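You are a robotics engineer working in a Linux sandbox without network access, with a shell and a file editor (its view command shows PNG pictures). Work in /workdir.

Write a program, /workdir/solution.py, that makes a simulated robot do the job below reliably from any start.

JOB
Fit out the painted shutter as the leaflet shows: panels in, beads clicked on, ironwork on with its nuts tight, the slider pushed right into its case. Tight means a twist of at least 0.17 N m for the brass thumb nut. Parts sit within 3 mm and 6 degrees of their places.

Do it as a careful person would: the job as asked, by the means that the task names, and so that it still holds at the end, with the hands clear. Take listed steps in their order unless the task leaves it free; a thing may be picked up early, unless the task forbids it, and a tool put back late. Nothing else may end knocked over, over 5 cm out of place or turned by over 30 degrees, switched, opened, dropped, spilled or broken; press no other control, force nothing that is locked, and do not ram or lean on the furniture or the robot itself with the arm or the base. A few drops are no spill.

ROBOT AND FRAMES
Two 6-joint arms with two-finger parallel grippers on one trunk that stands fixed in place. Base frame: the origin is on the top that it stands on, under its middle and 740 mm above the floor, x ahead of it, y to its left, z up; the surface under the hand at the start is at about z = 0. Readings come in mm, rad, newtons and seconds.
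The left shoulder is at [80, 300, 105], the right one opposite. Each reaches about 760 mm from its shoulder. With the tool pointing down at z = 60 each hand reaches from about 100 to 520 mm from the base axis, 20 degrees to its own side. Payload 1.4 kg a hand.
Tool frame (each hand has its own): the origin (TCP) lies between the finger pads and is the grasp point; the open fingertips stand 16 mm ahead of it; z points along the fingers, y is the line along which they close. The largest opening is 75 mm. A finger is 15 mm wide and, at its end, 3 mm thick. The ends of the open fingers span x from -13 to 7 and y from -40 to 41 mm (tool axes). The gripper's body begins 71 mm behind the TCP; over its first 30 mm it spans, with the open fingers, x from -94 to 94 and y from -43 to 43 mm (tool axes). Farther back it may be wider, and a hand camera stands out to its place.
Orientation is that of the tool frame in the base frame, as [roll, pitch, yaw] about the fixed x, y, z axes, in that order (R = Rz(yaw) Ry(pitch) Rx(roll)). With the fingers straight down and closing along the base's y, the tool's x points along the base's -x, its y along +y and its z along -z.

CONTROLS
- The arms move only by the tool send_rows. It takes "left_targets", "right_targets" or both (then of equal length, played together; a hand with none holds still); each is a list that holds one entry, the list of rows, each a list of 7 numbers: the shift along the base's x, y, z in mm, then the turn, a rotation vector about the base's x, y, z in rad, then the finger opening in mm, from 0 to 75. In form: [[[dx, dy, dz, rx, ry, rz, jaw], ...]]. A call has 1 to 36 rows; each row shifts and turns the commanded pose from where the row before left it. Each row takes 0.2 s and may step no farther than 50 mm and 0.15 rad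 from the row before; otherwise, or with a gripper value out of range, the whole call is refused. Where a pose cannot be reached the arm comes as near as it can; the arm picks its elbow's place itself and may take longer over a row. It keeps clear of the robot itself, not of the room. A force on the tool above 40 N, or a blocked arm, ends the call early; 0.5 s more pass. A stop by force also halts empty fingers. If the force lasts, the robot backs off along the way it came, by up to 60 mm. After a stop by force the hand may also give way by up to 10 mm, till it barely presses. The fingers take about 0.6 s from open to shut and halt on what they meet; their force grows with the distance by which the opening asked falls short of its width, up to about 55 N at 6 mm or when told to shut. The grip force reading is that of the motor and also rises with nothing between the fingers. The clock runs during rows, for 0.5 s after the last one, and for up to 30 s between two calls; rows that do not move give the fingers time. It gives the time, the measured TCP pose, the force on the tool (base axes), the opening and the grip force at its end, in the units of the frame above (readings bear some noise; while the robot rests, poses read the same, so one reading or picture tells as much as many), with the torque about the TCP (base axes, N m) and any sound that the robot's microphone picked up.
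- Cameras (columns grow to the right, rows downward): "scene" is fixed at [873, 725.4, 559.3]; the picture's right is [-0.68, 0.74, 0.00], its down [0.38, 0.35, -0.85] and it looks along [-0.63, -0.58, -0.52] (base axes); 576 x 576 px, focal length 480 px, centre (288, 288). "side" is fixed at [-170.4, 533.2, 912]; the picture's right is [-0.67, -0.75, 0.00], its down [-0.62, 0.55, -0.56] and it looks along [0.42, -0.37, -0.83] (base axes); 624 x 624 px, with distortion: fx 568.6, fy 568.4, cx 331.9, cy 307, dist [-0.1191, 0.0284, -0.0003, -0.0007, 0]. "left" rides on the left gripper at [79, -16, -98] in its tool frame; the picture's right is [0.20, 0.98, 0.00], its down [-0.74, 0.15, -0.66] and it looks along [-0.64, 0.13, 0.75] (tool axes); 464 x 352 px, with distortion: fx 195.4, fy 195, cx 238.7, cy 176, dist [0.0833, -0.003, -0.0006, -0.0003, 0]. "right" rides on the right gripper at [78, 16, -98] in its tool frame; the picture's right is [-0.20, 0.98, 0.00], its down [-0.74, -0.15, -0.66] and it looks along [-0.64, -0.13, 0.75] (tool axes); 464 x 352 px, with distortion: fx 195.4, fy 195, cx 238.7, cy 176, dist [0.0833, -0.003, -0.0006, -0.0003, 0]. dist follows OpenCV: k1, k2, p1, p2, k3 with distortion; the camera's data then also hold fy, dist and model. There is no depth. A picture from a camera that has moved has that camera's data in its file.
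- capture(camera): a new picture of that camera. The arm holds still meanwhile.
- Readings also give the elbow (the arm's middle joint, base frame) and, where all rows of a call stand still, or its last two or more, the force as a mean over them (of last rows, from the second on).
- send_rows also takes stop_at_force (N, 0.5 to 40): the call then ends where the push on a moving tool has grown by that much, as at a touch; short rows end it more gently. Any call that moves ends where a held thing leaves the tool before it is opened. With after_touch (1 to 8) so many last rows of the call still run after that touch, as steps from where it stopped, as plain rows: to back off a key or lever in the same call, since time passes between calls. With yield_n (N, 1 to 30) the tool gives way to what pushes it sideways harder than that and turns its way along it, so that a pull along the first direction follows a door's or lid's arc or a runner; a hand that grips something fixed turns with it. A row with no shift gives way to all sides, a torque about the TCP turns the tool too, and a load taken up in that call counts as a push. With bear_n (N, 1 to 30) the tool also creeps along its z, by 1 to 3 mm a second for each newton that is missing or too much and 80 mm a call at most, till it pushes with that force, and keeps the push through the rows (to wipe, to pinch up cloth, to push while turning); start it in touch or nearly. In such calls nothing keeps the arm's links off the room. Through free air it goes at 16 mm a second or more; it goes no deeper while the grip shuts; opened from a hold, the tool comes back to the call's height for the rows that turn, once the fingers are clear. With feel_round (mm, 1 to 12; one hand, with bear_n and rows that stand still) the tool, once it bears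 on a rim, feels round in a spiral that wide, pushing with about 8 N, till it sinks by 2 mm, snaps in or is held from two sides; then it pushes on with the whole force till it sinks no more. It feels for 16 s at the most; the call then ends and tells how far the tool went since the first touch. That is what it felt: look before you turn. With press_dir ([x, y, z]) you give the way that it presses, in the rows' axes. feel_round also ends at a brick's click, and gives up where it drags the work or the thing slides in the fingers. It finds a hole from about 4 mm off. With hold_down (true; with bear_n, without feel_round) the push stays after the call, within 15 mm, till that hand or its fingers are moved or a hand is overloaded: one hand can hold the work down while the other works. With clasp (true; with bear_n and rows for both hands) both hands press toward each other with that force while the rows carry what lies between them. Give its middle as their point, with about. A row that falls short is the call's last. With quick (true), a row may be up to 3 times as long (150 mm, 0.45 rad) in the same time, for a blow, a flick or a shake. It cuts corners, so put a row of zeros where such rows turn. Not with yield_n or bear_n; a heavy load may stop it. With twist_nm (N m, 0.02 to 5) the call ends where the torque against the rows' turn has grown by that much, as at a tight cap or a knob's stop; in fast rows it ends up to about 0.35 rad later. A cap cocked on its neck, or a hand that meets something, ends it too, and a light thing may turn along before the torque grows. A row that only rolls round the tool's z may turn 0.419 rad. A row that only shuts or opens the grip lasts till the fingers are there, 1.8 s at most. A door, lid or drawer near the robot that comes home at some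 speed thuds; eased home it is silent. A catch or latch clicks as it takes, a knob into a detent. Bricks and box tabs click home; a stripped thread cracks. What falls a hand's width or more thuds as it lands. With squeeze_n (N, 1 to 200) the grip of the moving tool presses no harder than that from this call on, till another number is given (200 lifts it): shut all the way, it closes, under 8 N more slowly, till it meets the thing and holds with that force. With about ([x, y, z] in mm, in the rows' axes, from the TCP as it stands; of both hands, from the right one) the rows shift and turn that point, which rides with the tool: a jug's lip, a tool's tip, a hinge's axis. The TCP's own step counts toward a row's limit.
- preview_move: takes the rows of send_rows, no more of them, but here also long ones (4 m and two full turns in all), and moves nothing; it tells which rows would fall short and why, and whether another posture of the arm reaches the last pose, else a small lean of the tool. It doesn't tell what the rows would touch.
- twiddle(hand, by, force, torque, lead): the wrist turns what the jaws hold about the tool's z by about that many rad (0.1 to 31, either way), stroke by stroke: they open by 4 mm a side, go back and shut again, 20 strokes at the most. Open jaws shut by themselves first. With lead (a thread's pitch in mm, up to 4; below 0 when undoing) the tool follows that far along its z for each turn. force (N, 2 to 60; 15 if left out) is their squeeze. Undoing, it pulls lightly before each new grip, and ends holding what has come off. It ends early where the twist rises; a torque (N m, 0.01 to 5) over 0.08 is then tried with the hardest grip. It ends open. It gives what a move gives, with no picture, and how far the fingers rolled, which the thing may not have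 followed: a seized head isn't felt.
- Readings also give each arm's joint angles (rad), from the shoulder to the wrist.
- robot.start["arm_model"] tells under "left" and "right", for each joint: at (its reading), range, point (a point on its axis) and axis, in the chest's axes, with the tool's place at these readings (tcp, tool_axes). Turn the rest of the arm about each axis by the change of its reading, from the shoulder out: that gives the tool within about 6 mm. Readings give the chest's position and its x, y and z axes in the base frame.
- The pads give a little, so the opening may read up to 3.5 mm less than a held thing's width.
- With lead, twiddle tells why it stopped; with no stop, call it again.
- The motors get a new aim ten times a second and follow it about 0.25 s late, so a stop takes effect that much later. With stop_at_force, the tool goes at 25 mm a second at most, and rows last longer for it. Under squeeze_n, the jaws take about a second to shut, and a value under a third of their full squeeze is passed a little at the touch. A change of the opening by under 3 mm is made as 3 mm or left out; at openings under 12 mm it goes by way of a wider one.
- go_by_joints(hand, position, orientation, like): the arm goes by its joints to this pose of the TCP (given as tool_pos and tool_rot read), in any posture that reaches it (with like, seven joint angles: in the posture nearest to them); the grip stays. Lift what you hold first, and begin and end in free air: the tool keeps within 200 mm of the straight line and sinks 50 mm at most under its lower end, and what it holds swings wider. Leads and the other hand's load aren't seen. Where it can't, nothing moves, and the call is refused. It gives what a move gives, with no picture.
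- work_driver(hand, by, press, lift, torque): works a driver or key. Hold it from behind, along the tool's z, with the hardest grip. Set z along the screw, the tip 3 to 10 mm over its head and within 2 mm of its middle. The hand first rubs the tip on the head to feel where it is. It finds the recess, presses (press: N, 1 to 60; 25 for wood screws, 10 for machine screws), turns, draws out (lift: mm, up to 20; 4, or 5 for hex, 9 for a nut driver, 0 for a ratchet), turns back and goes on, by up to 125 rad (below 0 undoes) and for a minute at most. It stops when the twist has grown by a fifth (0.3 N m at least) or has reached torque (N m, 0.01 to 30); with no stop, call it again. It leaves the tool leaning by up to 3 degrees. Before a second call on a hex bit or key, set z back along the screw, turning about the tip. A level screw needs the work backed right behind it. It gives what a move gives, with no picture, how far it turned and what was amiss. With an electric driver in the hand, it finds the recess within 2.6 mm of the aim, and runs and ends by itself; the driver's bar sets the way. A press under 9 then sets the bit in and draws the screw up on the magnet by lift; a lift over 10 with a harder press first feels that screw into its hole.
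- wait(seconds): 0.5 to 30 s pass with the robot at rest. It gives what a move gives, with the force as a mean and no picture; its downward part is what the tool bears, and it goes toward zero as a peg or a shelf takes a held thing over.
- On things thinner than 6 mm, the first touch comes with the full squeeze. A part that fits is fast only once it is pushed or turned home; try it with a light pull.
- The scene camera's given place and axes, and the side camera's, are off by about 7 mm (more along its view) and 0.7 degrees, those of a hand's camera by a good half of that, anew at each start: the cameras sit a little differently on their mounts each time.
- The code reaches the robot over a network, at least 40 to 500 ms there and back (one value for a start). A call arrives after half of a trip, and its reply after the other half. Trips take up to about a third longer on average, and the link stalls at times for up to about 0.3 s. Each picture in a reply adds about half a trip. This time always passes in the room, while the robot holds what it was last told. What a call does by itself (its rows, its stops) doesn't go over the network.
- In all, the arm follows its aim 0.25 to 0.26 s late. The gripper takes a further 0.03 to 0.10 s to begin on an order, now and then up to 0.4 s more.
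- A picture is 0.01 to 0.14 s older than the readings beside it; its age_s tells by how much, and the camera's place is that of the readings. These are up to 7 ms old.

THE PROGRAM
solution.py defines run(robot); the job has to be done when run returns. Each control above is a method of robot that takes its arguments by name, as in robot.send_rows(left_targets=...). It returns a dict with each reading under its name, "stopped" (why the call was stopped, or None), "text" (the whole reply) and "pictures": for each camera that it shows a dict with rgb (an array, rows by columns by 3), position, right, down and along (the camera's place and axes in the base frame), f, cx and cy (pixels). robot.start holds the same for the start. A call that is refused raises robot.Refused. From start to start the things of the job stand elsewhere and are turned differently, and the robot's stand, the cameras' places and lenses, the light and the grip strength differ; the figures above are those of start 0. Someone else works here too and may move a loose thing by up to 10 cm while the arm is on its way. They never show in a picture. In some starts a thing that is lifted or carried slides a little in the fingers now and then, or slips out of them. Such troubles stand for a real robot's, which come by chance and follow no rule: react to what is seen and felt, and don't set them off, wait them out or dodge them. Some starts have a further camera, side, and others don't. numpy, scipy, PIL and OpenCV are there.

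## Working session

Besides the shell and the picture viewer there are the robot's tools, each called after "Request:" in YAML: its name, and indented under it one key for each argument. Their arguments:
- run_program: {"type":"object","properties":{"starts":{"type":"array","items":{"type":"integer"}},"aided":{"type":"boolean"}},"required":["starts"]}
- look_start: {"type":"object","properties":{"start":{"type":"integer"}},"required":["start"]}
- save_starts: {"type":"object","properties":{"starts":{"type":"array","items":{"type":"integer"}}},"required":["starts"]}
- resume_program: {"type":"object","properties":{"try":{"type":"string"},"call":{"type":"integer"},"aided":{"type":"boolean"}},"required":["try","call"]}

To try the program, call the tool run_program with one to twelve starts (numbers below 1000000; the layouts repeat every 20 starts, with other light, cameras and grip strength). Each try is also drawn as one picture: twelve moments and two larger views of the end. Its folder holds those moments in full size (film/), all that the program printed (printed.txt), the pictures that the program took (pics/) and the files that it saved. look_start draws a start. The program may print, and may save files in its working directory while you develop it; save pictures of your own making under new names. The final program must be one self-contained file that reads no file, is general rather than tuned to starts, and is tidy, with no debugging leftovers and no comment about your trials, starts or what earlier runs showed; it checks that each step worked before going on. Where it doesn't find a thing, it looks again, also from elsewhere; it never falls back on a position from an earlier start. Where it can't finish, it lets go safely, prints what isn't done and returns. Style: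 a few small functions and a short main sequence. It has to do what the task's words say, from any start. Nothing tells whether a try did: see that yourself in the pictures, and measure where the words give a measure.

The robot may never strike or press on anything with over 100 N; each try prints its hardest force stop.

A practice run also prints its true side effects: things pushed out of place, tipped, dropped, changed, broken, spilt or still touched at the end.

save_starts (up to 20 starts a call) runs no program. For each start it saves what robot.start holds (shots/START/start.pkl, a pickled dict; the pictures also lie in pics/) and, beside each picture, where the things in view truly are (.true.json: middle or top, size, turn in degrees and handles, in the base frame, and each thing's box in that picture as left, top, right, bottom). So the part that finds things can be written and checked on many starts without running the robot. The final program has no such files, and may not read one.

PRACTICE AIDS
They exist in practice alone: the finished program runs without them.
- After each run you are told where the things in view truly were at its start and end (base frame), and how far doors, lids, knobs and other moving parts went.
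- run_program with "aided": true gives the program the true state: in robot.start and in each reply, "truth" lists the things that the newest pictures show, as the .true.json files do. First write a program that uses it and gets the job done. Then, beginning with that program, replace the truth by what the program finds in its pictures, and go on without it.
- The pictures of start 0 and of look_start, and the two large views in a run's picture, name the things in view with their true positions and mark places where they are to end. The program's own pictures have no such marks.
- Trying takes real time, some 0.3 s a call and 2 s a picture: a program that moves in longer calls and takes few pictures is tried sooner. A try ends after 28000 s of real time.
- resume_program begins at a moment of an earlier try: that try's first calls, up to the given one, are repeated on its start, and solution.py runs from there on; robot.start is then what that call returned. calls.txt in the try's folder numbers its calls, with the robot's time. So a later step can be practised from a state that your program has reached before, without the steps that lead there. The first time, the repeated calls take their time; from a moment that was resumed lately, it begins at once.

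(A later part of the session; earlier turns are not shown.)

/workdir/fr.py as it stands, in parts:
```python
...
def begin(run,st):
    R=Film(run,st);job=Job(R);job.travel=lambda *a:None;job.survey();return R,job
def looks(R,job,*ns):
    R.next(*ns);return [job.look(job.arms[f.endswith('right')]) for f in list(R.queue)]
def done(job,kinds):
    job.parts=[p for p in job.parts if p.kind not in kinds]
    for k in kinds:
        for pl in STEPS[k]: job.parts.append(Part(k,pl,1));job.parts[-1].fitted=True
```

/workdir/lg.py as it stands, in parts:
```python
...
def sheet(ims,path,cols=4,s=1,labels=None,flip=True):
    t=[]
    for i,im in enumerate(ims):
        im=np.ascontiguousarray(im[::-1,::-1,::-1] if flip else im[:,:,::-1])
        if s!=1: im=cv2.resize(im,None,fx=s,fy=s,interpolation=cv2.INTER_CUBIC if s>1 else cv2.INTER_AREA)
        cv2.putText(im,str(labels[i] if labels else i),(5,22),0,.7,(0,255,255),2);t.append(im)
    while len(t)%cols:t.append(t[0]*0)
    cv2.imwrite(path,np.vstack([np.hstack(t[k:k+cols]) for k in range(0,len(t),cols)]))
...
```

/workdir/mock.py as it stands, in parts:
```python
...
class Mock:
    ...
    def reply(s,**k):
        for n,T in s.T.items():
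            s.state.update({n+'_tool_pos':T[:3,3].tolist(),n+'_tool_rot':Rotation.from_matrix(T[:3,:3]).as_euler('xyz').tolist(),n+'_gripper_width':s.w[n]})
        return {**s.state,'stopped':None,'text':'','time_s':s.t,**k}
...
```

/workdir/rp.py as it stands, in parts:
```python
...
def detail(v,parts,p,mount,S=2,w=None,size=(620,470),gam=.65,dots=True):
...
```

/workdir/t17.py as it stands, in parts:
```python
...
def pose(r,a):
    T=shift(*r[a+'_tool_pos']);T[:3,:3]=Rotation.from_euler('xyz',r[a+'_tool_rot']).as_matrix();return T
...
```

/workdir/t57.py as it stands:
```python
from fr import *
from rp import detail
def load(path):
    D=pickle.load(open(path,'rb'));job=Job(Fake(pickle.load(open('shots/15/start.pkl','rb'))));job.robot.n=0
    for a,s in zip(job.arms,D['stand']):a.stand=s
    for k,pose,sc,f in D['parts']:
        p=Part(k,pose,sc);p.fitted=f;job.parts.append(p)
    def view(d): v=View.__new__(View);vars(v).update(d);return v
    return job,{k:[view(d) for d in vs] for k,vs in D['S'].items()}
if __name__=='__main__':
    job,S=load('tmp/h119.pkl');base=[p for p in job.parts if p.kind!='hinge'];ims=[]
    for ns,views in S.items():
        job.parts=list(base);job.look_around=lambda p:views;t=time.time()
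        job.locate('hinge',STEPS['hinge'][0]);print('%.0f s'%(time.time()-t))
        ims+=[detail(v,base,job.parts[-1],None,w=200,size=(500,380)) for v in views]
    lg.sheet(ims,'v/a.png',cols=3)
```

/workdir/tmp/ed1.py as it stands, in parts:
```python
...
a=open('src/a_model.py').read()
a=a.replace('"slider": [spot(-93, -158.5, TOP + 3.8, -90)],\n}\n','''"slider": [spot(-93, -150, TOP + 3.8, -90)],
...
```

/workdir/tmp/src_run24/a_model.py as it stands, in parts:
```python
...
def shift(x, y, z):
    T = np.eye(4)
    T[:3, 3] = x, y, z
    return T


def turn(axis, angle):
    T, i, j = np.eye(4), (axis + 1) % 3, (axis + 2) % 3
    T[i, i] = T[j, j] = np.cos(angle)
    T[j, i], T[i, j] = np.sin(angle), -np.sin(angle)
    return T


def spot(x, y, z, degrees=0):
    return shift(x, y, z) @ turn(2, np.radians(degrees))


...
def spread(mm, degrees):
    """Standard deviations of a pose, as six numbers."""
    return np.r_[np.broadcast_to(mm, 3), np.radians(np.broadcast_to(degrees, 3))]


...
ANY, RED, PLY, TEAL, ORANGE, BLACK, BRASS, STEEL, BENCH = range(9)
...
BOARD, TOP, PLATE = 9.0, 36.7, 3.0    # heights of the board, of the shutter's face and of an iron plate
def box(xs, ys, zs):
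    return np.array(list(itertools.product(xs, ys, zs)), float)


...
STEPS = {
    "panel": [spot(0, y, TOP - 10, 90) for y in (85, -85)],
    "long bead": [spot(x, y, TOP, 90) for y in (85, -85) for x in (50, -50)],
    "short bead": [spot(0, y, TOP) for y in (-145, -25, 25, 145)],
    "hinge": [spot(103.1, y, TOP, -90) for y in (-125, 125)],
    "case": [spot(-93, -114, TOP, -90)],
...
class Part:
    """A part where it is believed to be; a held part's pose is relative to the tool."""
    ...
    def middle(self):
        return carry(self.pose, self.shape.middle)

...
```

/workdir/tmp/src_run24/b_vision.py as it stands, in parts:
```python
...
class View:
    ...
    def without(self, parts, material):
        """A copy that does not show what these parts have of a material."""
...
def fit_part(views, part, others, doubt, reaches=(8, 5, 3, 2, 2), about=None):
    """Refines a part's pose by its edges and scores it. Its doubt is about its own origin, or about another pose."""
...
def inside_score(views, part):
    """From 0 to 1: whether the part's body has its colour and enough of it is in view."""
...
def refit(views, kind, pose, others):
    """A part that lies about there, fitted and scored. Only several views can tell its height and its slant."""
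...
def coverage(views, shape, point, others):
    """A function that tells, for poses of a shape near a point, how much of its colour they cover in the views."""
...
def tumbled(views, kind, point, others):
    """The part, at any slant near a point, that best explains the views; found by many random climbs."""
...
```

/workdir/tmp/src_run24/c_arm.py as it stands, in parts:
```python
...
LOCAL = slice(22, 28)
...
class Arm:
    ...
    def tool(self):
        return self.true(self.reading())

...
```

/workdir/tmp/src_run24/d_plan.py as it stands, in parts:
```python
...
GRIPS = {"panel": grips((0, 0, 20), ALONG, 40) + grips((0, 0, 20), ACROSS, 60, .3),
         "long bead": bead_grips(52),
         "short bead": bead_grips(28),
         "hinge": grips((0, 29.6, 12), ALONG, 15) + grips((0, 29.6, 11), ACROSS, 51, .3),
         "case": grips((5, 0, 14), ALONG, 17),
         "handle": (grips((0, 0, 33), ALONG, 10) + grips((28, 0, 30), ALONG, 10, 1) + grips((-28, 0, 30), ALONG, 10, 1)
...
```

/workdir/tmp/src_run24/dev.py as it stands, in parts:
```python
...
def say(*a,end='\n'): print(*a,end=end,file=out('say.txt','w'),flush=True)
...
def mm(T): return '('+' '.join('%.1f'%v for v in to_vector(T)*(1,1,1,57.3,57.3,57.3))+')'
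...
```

View /workdir/v/a.png

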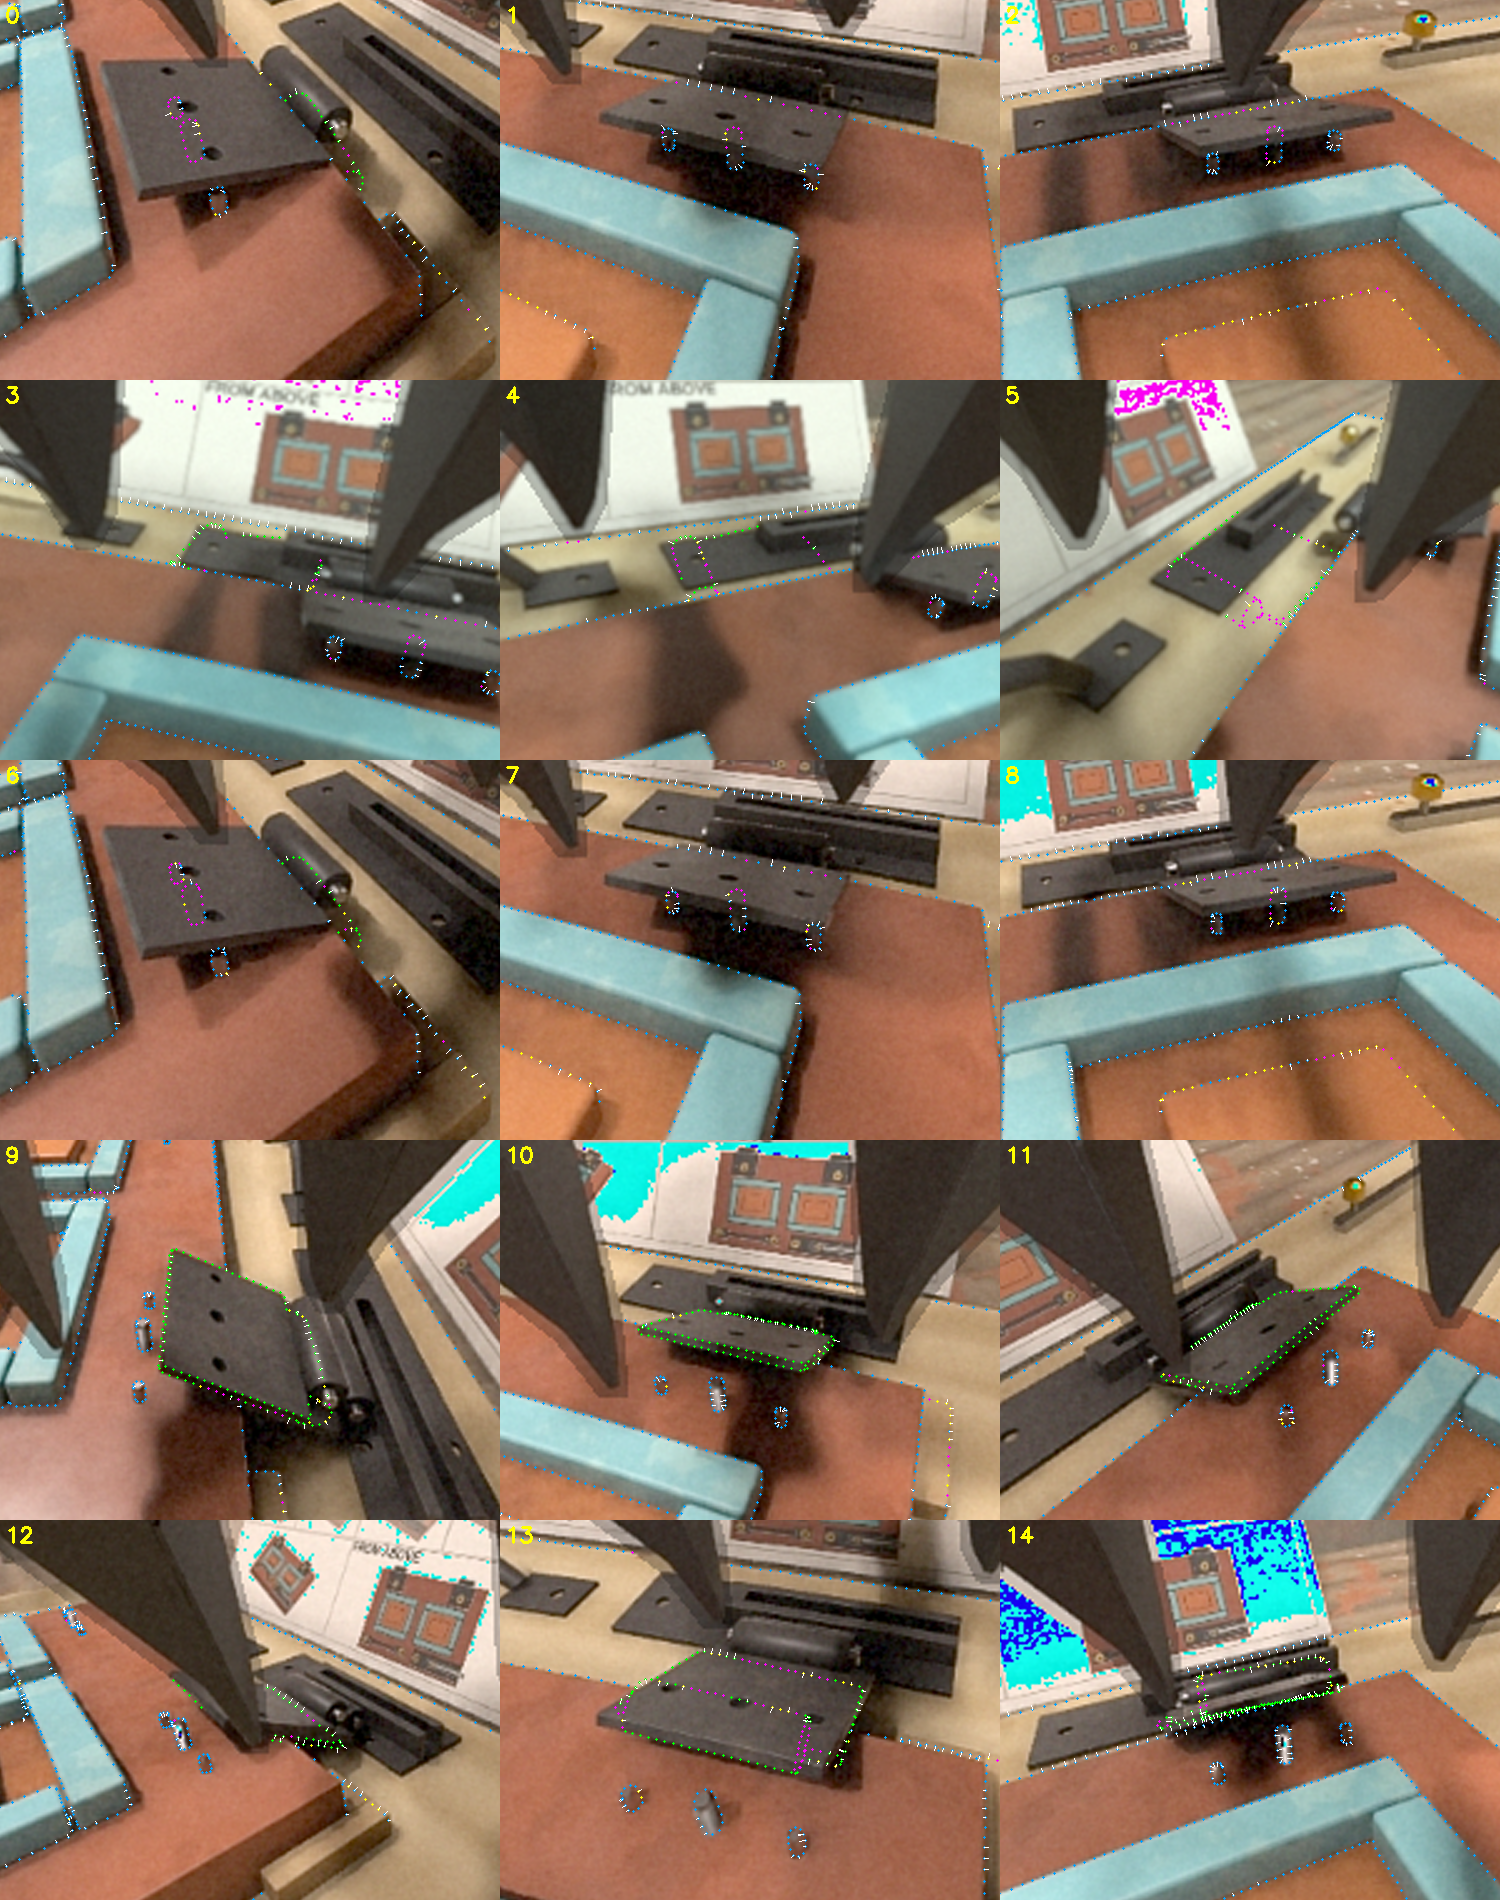

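```bash
cd /workdir && cat > t58.py <<'E'
from t57 import *
job,S=load('tmp/h119.pkl');base=[p for p in job.parts if p.kind!='hinge'];ims=[]
G=[spot(104,-125,44,-90)@turn(0,-.33)]*3+[spot(133,-122,40,-90)@turn(0,-.5)]*2
for (ns,views),g in zip(S.items(),G):
    ps=[refit(views,'hinge',fit_part(views,Part('hinge',g@shift(x,y,0)),base,spread(5,10),(8,6,4)).pose,base) for x in(-4,4) for y in (-4,4)]
    p=max(ps,key=lambda p:p.score)
    vw=[v.without(base,BLACK) for v in views];q=refit(vw,'hinge',p.pose,base)
    cov=coverage(vw,p.shape,p.middle(),base)
    tb=tumbled(views,'hinge',STEPS['hinge'][0][:3,3],base)[0]
    print('%.2f ins %.2f masked %.2f'%(p.score,inside_score(views,p),q.score),mm(p.pose),cov(p.pose[None]),'| tumbled %.2f'%tb.score,mm(tb.pose),cov(tb.pose[None]))
    ims+=[detail(v,base,p,None,w=200,size=(500,380)) for v in views]
lg.sheet(ims,'v/a.png',cols=3)
E
python t58.py
```

```text
0.74 ins 1.00 masked 0.75 (102.5 -121.7 46.0 -18.0 18.0 -88.3) [473.7] | tumbled 0.35 (104.3 -116.3 40.2 6.2 2.4 -178.7) [548.]
0.69 ins 1.00 masked 0.69 (102.7 -121.9 45.9 -17.9 17.1 -88.4) [210.] | tumbled 0.28 (104.6 -120.3 44.9 11.5 12.6 92.2) [287.9]
0.70 ins 1.00 masked 0.68 (102.5 -121.7 46.0 -17.9 17.9 -88.5) [440.9] | tumbled 0.33 (107.5 -118.9 39.9 9.7 0.2 80.4) [577.9]
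0.62 ins 1.00 masked 0.60 (130.3 -122.0 39.5 -22.7 21.8 -89.3) [305.1] | tumbled 0.45 (131.6 -122.2 42.1 -113.0 -110.1 28.9) [397.5]
0.61 ins 1.00 masked 0.42 (130.0 -121.8 40.0 -22.2 21.7 -89.3) [162.3] | tumbled 0.44 (130.1 -119.4 37.2 -101.8 -108.7 25.2) [268.5]
```

View /workdir/v/a.png

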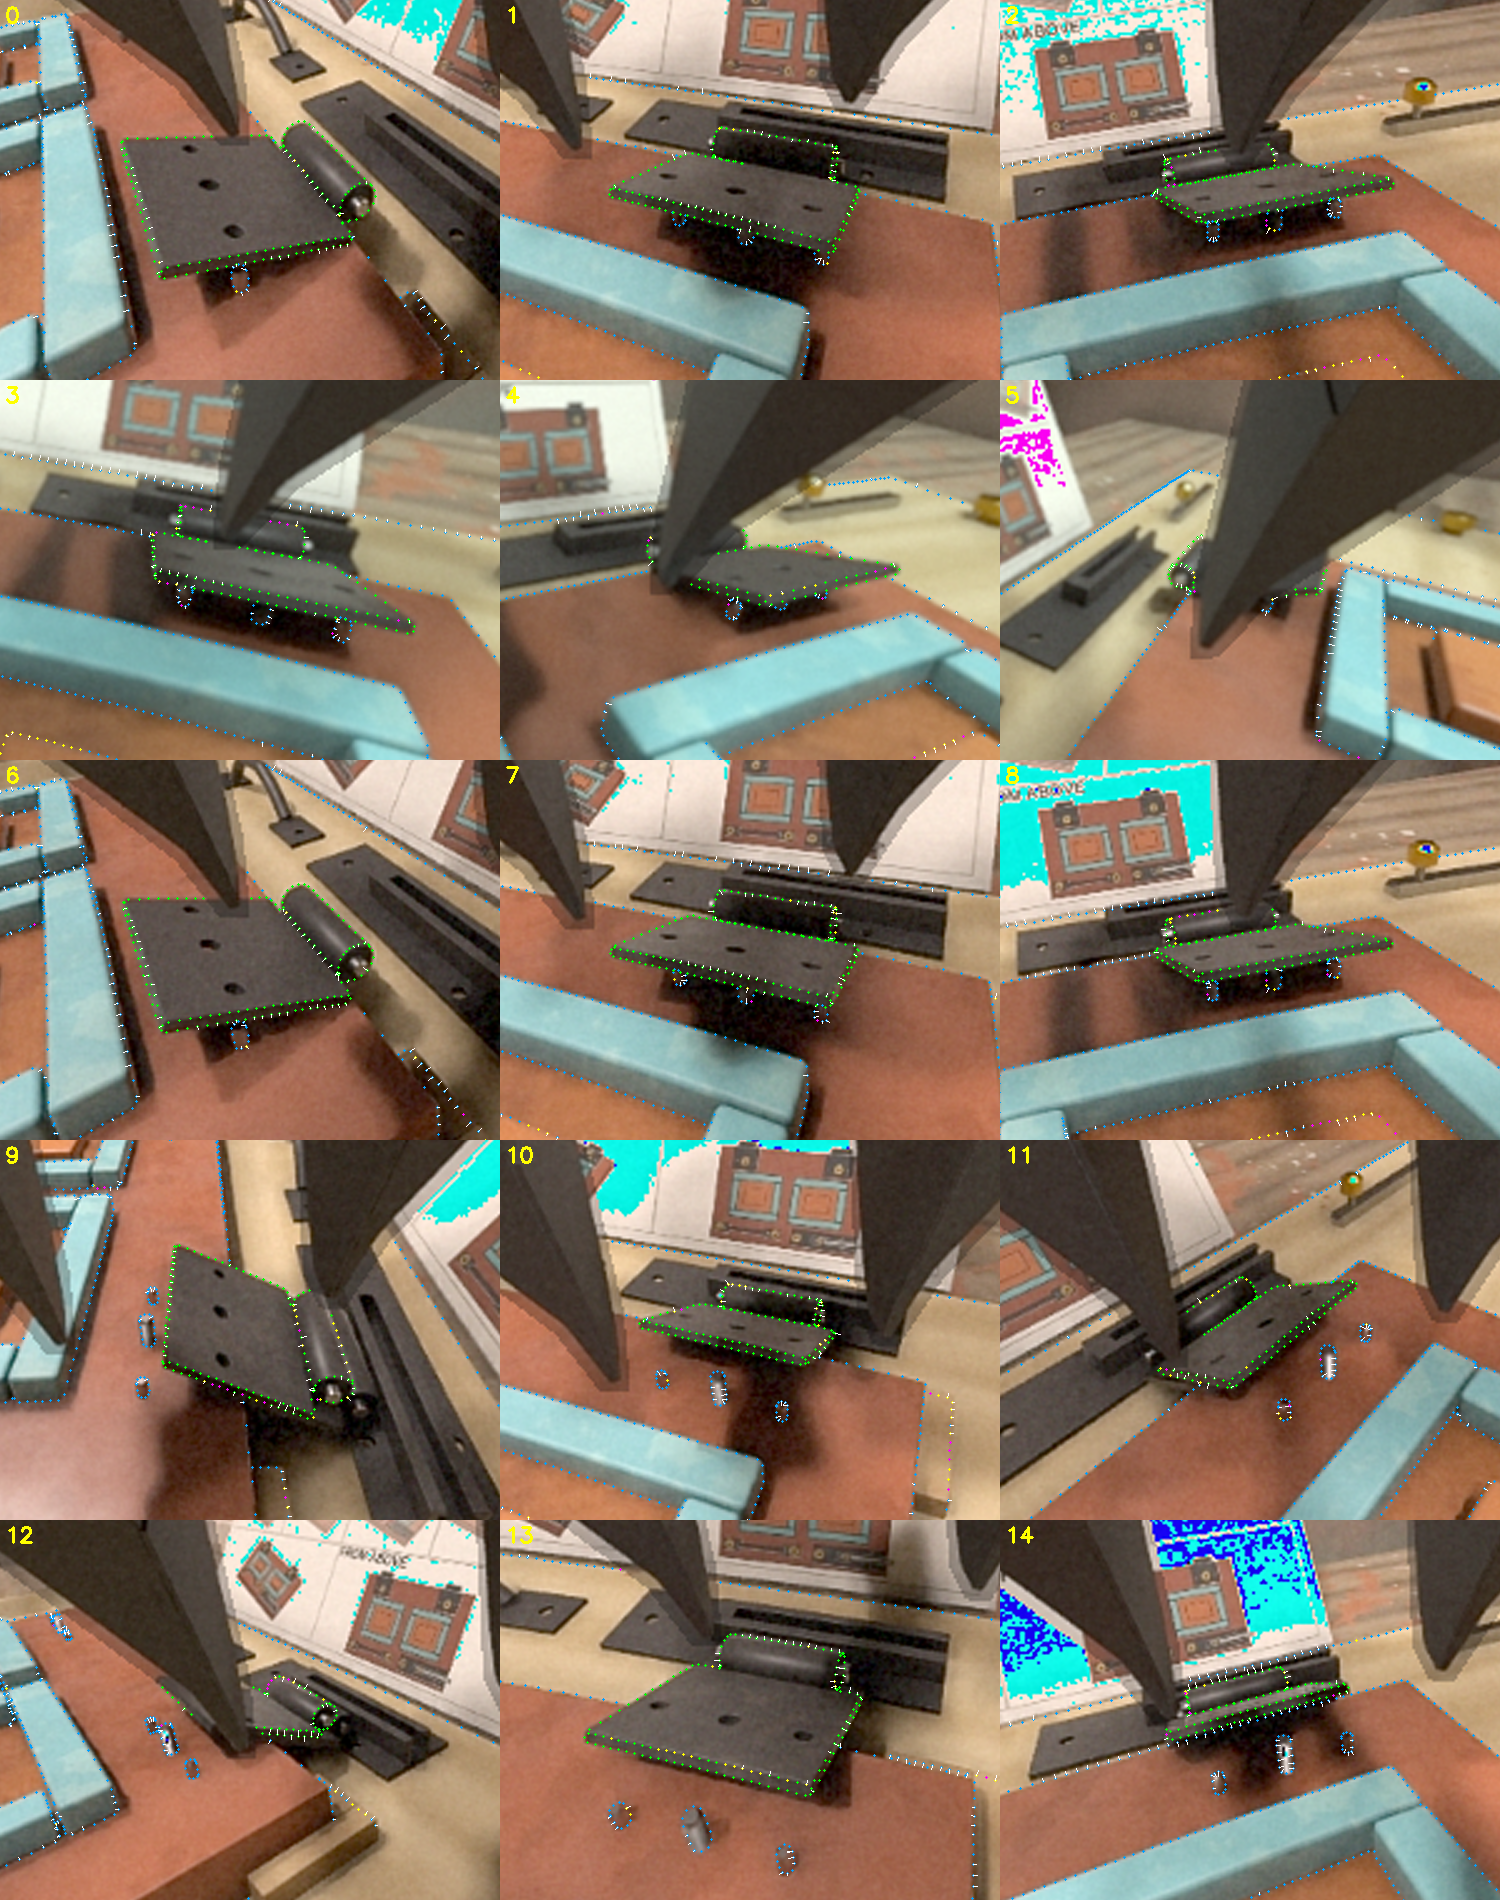

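```bash
cd /workdir && awk '{if($2-p>12)printf "%s:%.0f ",$1,$2-p; p=$2}' runs/024_start107/calls.txt | cut -c1-500; echo; ls runs/024_start107/pics | grep png | sort -n | awk -F_ '$1>200 && $1<420' | tr '\n' ' ' | sed 's/\.png//g; s/_left/L/g; s/_right/R/g'
```

```text
16:32 31:32 194:20 217:17 228:16 233:31 245:31 267:31 275:23 

209R 211R 213R 217R 219R 221R 224R 226R 234R 236R 239R 253R 258R 264R 277R 281R 284R 301R 310R 
```

```bash
cd /workdir && sed -n '190,250p' runs/024_start107/calls.txt | grep -v preview | awk '{printf "%s %s %s; ",$1,$2,substr($4,1,4)}'; echo; ls runs/024_start107/pics | grep png | sort -n | awk -F_ '$1>30 && $1<210' | tr '\n' ' ' | sed 's/\.png//g; s/_left/L/g; s/_right/R/g'; python - <<'E'
import lg,glob,cv2
d='runs/024_start107/pics/'
ns=[209,211,213,217,219,221,224,226,234,236,239,253]
ims=[(255*(cv2.imread(glob.glob(d+'%d_*.png'%n)[0])[:,:,::-1]/255)**.65).astype('uint8') for n in ns]
lg.sheet(ims,'v/a.png',cols=4,labels=ns)
E
```

```text
190 339.1 send; 191 339.4 capt; 192 342.8 send; 193 343.0 capt; 194 363.4 send; 195 363.6 capt; 196 366.1 send; 197 366.4 capt; 198 375.2 send; 199 376.8 send; 200 378.0 send; 201 379.2 send; 202 380.3 send; 203 383.0 send; 204 383.2 capt; 205 384.9 send; 206 385.1 capt; 207 386.7 send; 208 387.8 send; 209 388.1 capt; 210 389.6 send; 211 390.8 send; 212 392.0 send; 213 393.1 send; 214 394.1 send; 215 395.1 send; 216 397.1 send; 217 414.1 send; 218 415.0 send; 219 417.0 send; 220 418.1 send; 221 419.3 send; 222 419.5 capt; 223 427.0 send; 224 428.2 send; 225 429.4 send; 226 430.5 send; 227 430.8 capt; 228 446.4 send; 229 447.6 send; 230 448.7 send; 231 449.9 send; 232 450.1 capt; 233 481.4 send; 234 482.6 send; 235 483.8 send; 236 485.0 send; 237 485.9 send; 238 486.9 send; 239 488.9 send; 240 491.7 send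; 241 493.6 send; 242 495.6 send; 243 496.9 send; 244 497.2 capt; 245 528.5 send; 246 529.6 send; 247 529.9 capt; 248 536.8 send; 249 538.0 send; 250 538.2 capt; 
031R 034R 036R 041L 044L 054L 056L 060L 073L 076L 078L 087L 089L 092L 105L 109R 111R 119R 121R 126R 141R 143R 145R 152R 154R 158R 175R 177R 179R 186R 189R 194R 209R 
```

View /workdir/v/a.png

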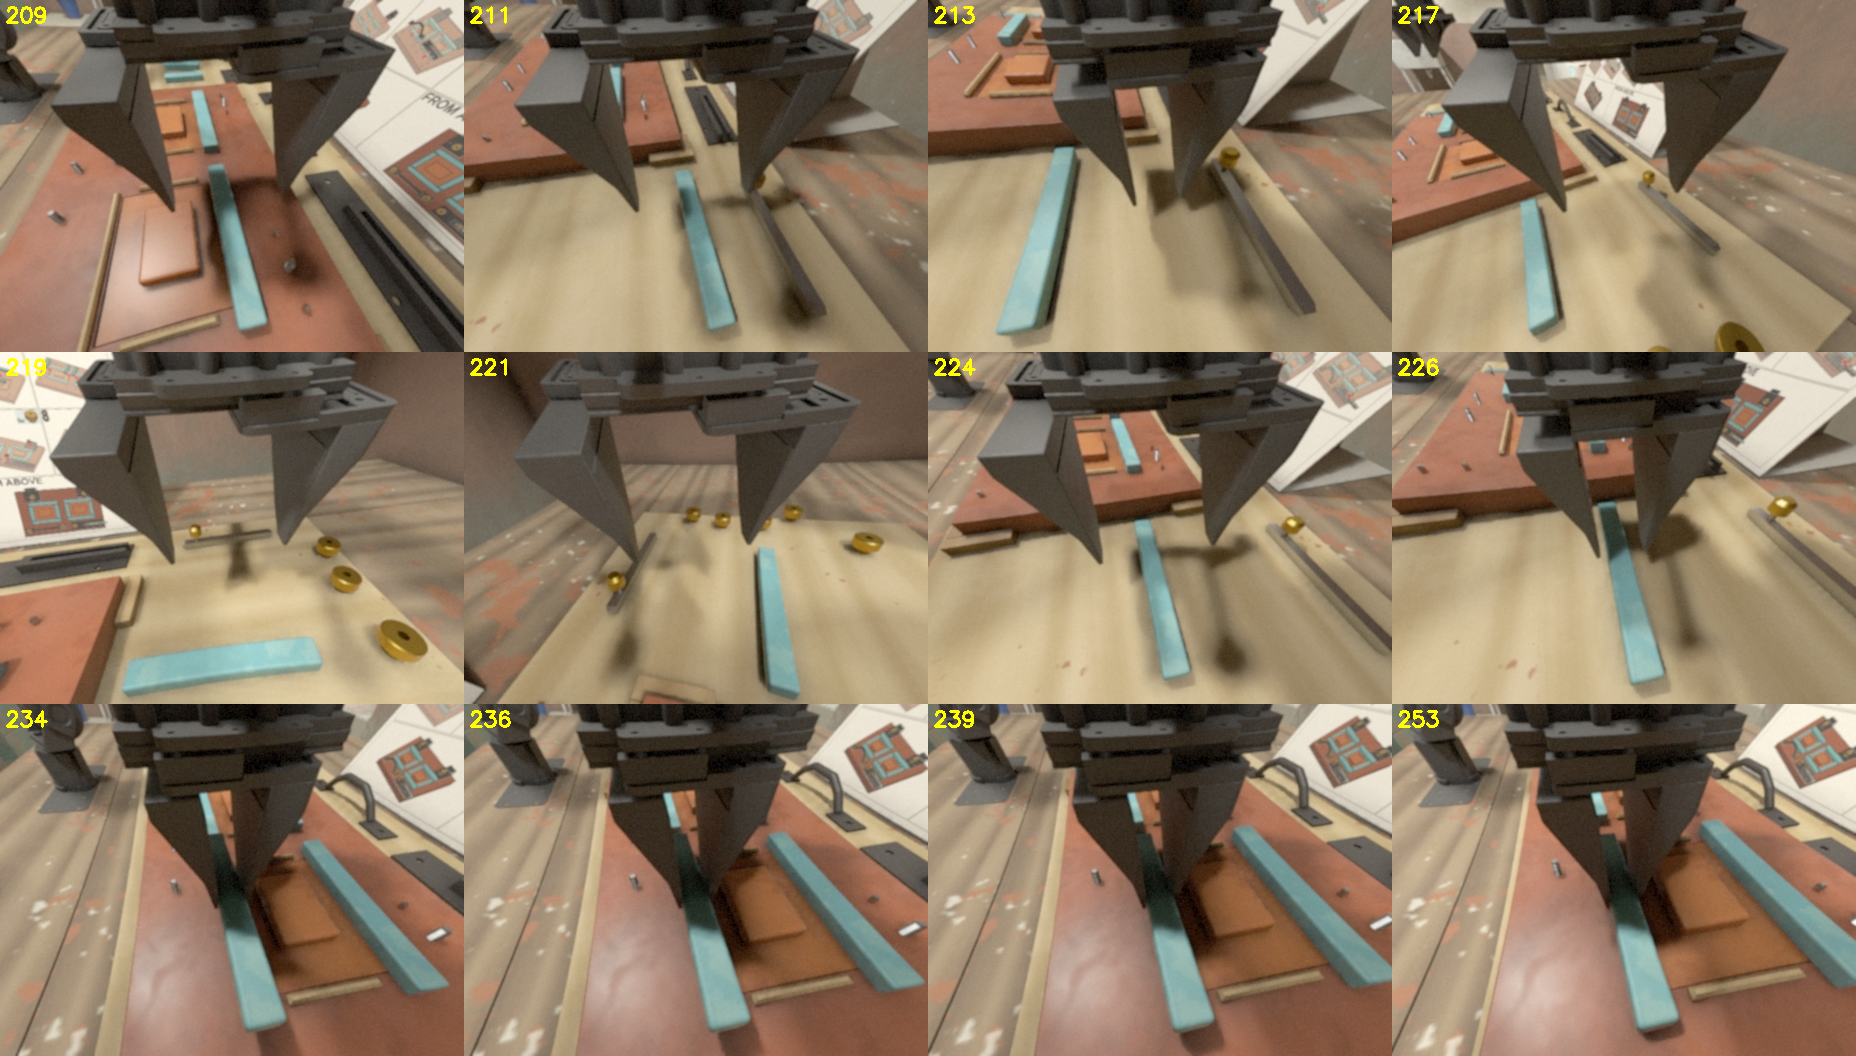

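```bash
cd /workdir && cat > t59.py <<'E'
from fr import *
from rp import detail
R,job=begin(24,107);done(job,('panel','long bead'));job.parts.pop();arm=job.arms[1]
looks(R,job,209,211,217,219,221,224);arm.reply['right_gripper_width']=30;looks(R,job,226)
arm.reply['right_gripper_width']=17;g=[g for g in GRIPS['long bead'] if g.tilt==0][0]
arm.taken=inv(g.pose);arm.held=Part('long bead',arm.taken);ims=[];place=STEPS['long bead'][3]
for n in (234,236,239,253,258,264):
    v,=looks(R,job,n);print(n,mm(arm.tool()),mm(arm.tool()@arm.held.pose),arm.errors[LOCAL][:3],arm.errors[:3],mm(v.pose@inv(arm.mount)@arm.held.pose),mm(v.reading))
    ims.append(detail(v,job.parts,Part('long bead',arm.held.pose),arm.mount))
lg.sheet(ims,'v/a.png',cols=3)
E
python t59.py | cut -c1-220
```

```text
0.84 0.80 0.81 0.73 0.71 0.76 0.49 [-5.9  0.3 -0.4] [-0.3 -0.9 -1.   0.7  0.   1.1  2.9  0.4] [121.6 119.2 123.2]
0.78 0.73 0.79 0.70 0.72 0.70 0.64 [-15.7   0.7  -0.6] [ 0.2 -0.7 -0.3  0.2  0.4 -1.8  1.1 -0.4] [118.3 109.9 108.2]
  mistrust 0.52 0.41 0.39 [-0.3 -0.2 -0.2]
  mistrust 0.52 0.53 0.45 [ 3.4  0.4 -2.4]
  mistrust 0.54 0.46 0.44 [-0.8  0.7  0.4]
    track 0.60 0.64 (1.0 -0.1 1.9 0.4 -0.3 -0.7)
234 (70.3 -312.3 130.3 1.4 178.1 2.4) (70.0 -311.9 108.9 1.1 -2.1 -0.2) [-0.8  0.7  0.4] [-15.5   0.6  -1.2] (-52.3 -86.3 59.7 -0.2 -1.2 90.6) (218.6 225.5 83.4 126.9 -125.9 1.5)
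  mistrust 0.54 0.45 0.44 [-1.   1.   0.4]
    track 0.56 0.56 (1.0 0.2 0.3 0.5 0.4 -0.3)
236 (70.4 -312.0 130.3 1.3 178.1 2.2) (69.9 -311.5 110.5 0.9 -1.5 -0.5) [-1.   1.   0.4] [-15.5   0.6  -1. ] (-50.5 -85.6 53.1 -1.2 0.5 90.0) (221.2 226.7 75.2 125.7 -125.5 1.8)
  mistrust 0.53 0.45 0.43 [-0.6  0.6  0.8]
    track 0.60 0.60 (1.1 0.1 0.2 0.6 0.2 -0.3)
239 (70.1 -312.4 129.9 1.4 178.2 2.2) (69.6 -311.9 110.2 0.8 -1.6 -0.6) [-0.6  0.6  0.8] [-15.5   0.6  -1.1] (-50.3 -86.0 46.8 -0.8 0.1 89.5) (220.9 226.6 69.3 125.5 -125.8 1.3)
  mistrust 0.20 0.32 0.14 [ 1.5 -1.7 12.3]
    track 0.60 0.63 (1.1 -0.3 1.7 0.5 -0.5 -0.5)
253 (68.3 -314.3 118.3 0.4 178.2 1.3) (68.1 -314.5 97.1 0.3 -2.3 0.2) [ 1.5 -1.7 12.3] [-15.5   0.6  -1.1] (-47.8 -85.0 35.3 -0.5 -0.7 90.8) (220.7 229.5 70.8 125.9 -125.4 1.1)
  mistrust 0.27 0.18 0.16 [ 4.3 -3.4 27.6]
    track 0.20 0.57 (1.6 -0.1 -0.3 0.4 2.9 -0.1)
  SLID (1.6 -0.1 -0.3 0.4 2.9 -0.1) 0.20 0.57
258 (65.9 -315.5 102.9 -1.6 178.0 -0.3) (64.0 -315.8 83.6 -0.6 0.9 1.1) [ 4.3 -3.4 27.6] [-15.4   0.5  -1.2] (-46.4 -88.2 40.8 -3.6 2.5 91.8) (221.5 231.7 89.6 125.2 -124.3 1.0)
  mistrust 0.29 0.24 0.21 [ 5.3 -4.8 39.3]
    track 0.59 0.59 (-0.1 0.1 -0.0 0.6 0.6 0.2)
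264 (65.4 -316.5 91.0 -3.0 177.7 -1.6) (63.6 -317.3 71.8 -2.1 1.1 1.8) [ 5.3 -4.8 39.3] [-15.5   0.5  -1. ] (-45.3 -89.2 41.7 -4.4 3.7 92.7) (222.8 232.7 102.4 123.9 -122.8 0.3)
```

View /workdir/v/a.png

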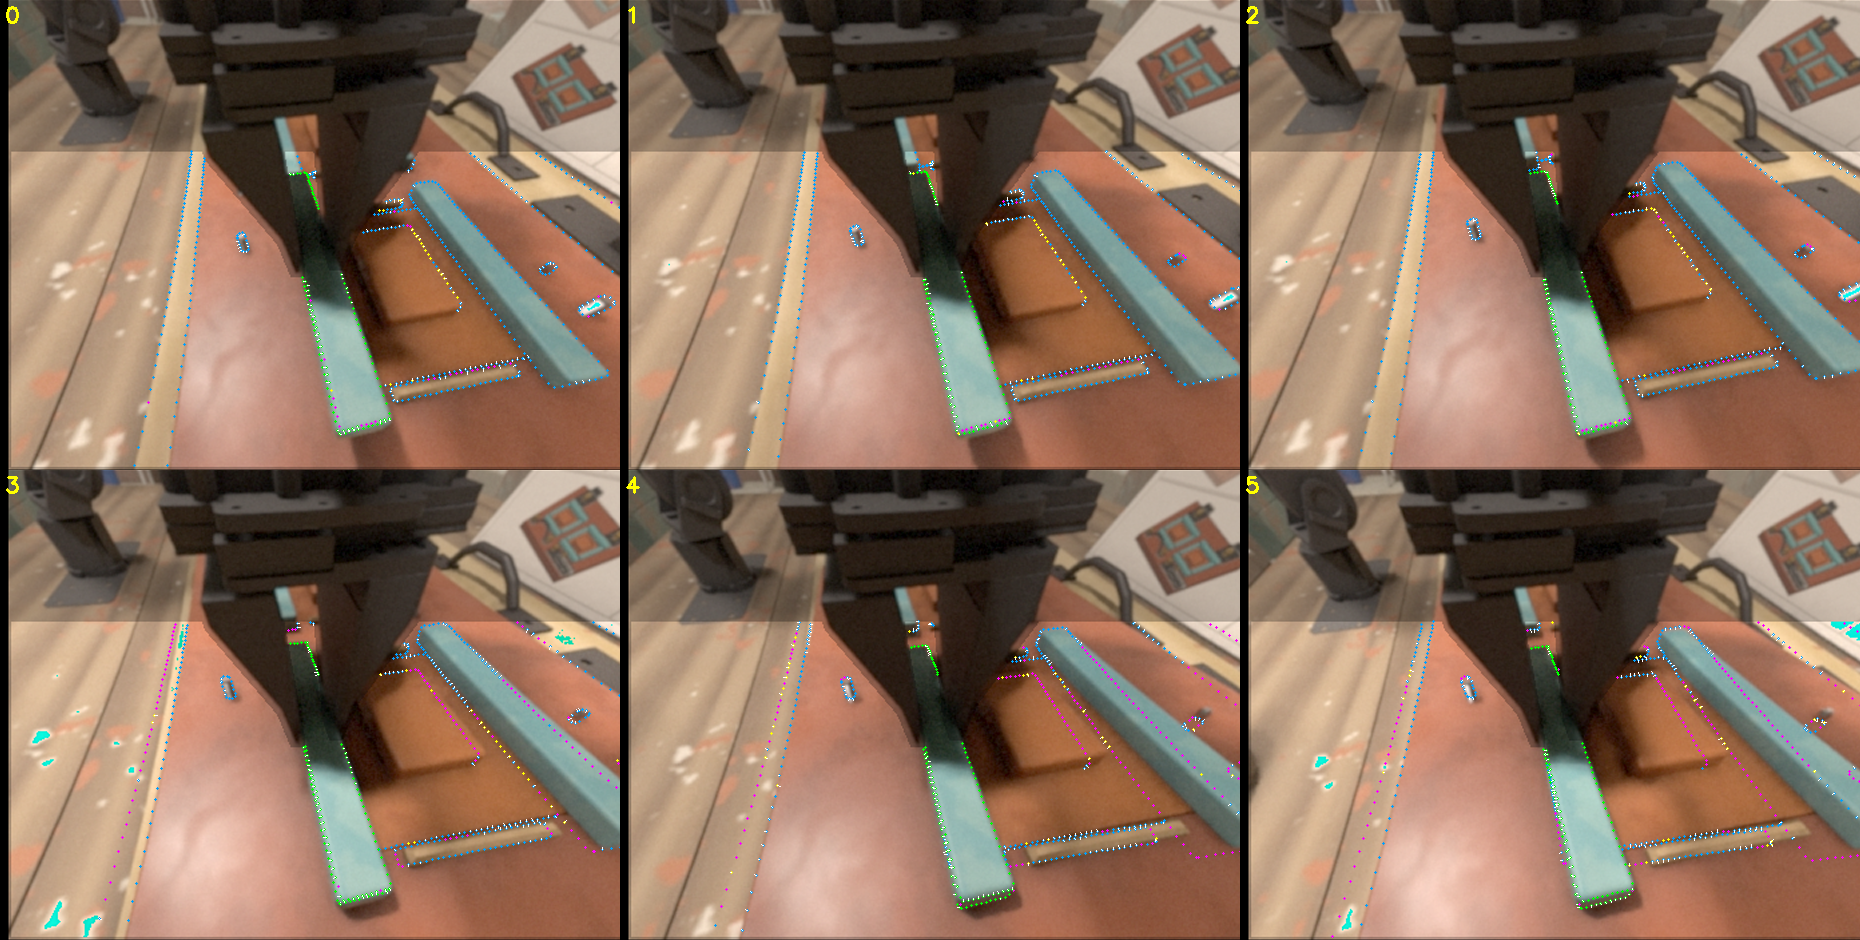

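```bash
cd /workdir && python - <<'E'
import glob,re,collections,numpy as np
Z=collections.defaultdict(list);base={'panel':26.7}
first=collections.Counter();tot=collections.Counter()
for f in glob.glob('runs/01[6-9]*/say.txt')+glob.glob('runs/02*/say.txt'):
    kind=None;ins=[]
    for l in open(f):
        m=re.match(r'(panel|long bead|short bead|hinge|case|handle|nut|slider) \d+',l)
        if m:kind=m[1];ins=[]
        m=re.match(r'  in\? \d+ \(([^)]*)\)',l)
        if m: ins.append(list(map(float,m[1].split())))
        if 'result' in l and ins:
            v=ins[-1];Z[kind].append((v[0] if kind=='slider' else v[2],np.hypot(*v[1:3]) if kind=='slider' else np.hypot(*v[:2])));first[kind]+=len(ins)==1;tot[kind]+=1;ins=[]
np.set_printoptions(precision=1,suppress=True)
for k,v in Z.items():
    v=np.array(v);print(k,len(v),'first try',first[k],'depth',np.percentile(v[:,0],[0,2,10,50,90,100]),'lat',np.percentile(v[:,1],[50,90,98,100]))
E
```

```text
panel 44 first try 40 depth [-1.8 -1.5 -0.8  0.3  1.3  2.5] lat [0.6 1.1 1.8 2.8]
long bead 93 first try 92 depth [-2.9 -1.8 -1.3 -0.5  0.4  1.7] lat [0.7 1.4 2.1 2.7]
short bead 97 first try 80 depth [-2.  -1.7 -1.2 -0.2  0.9  1.9] lat [1.  1.8 3.  3.3]
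hinge 42 first try 41 depth [-2.7 -2.6 -2.  -0.9 -0.1  0.5] lat [0.9 1.7 2.3 2.7]
case 18 first try 16 depth [-1.8 -1.7 -1.5 -0.7  0.2  0.8] lat [1.  1.5 1.7 1.7]
handle 18 first try 17 depth [-2.5 -2.1 -1.2 -0.5  0.3  1.1] lat [0.6 1.4 2.4 3. ]
nut 88 first try 76 depth [0.6 2.8 4.8 5.9 6.6 7.1] lat [0.7 1.3 1.8 2.5]
slider 17 first try 16 depth [-2.1 -2.1 -1.9 -1.2 -0.6 -0.4] lat [4.1 4.5 4.6 4.7]
```

```bash
cd /workdir && cat > t60.py <<'E'
from off import *
import glob,re
LM=np.c_[box((-125,0,125),range(-200,201,100),[TOP]),np.ones(15)].T
BC=np.c_[box((-150,229),(-449,449),[9]),np.ones(4)].T
def seen(c,P):
    x,y,z,_=inv(c)@P;return int(((abs(x)<1.05*z)&(y>-.8*z)&(y<.35*z)).sum())
tot=[]
for d in sorted(glob.glob('runs/01[6-9]*')+glob.glob('runs/02*')):
    try:K=pickle.load(open(d+'/looks.pkl','rb'))
    except Exception:continue
    for k in K[14:]:
        tot.append((seen(k['pose'],LM),seen(k['pose'],BC),k['agreement'],k['part'][2] if k['part'] else np.nan,k['width'],k['held']))
t=np.array(tot,float)
for name,m in (('0,0',(t[:,0]==0)&(t[:,1]==0)),('0,1',(t[:,0]==0)&(t[:,1]==1)),('0,2',(t[:,0]==0)&(t[:,1]>1)),('1',t[:,0]==1),('2',t[:,0]==2),('3-4',(t[:,0]>2)&(t[:,0]<5)),('5+',t[:,0]>4)):
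    c=m&(t[:,4]<73)&(t[:,5]==0)
    print(name,m.sum(),(100*np.percentile(t[m,2],[5,25,50])).round(),'close confirms',c.sum(),(100*np.nanpercentile(t[c,3],[5,25,50])).round() if c.any() else '')
E
python t60.py; grep -h -B3 "does not sit" runs/01[6-9]*/say.txt runs/02*/say.txt | grep -E "result" | cut -c1-70 | head -20
```

```text
0,0 32 [41. 60. 68.] close confirms 25 [67. 73. 76.]
0,1 196 [53. 64. 70.] close confirms 104 [63. 74. 79.]
0,2 54 [55. 73. 75.] close confirms 15 [64. 67. 75.]
1 192 [56. 65. 72.] close confirms 107 [30. 60. 71.]
2 284 [55. 64. 72.] close confirms 113 [50. 66. 74.]
3-4 884 [62. 71. 76.] close confirms 189 [55. 68. 75.]
5+ 2538 [65. 72. 76.] close confirms 132 [52. 64. 70.]
```

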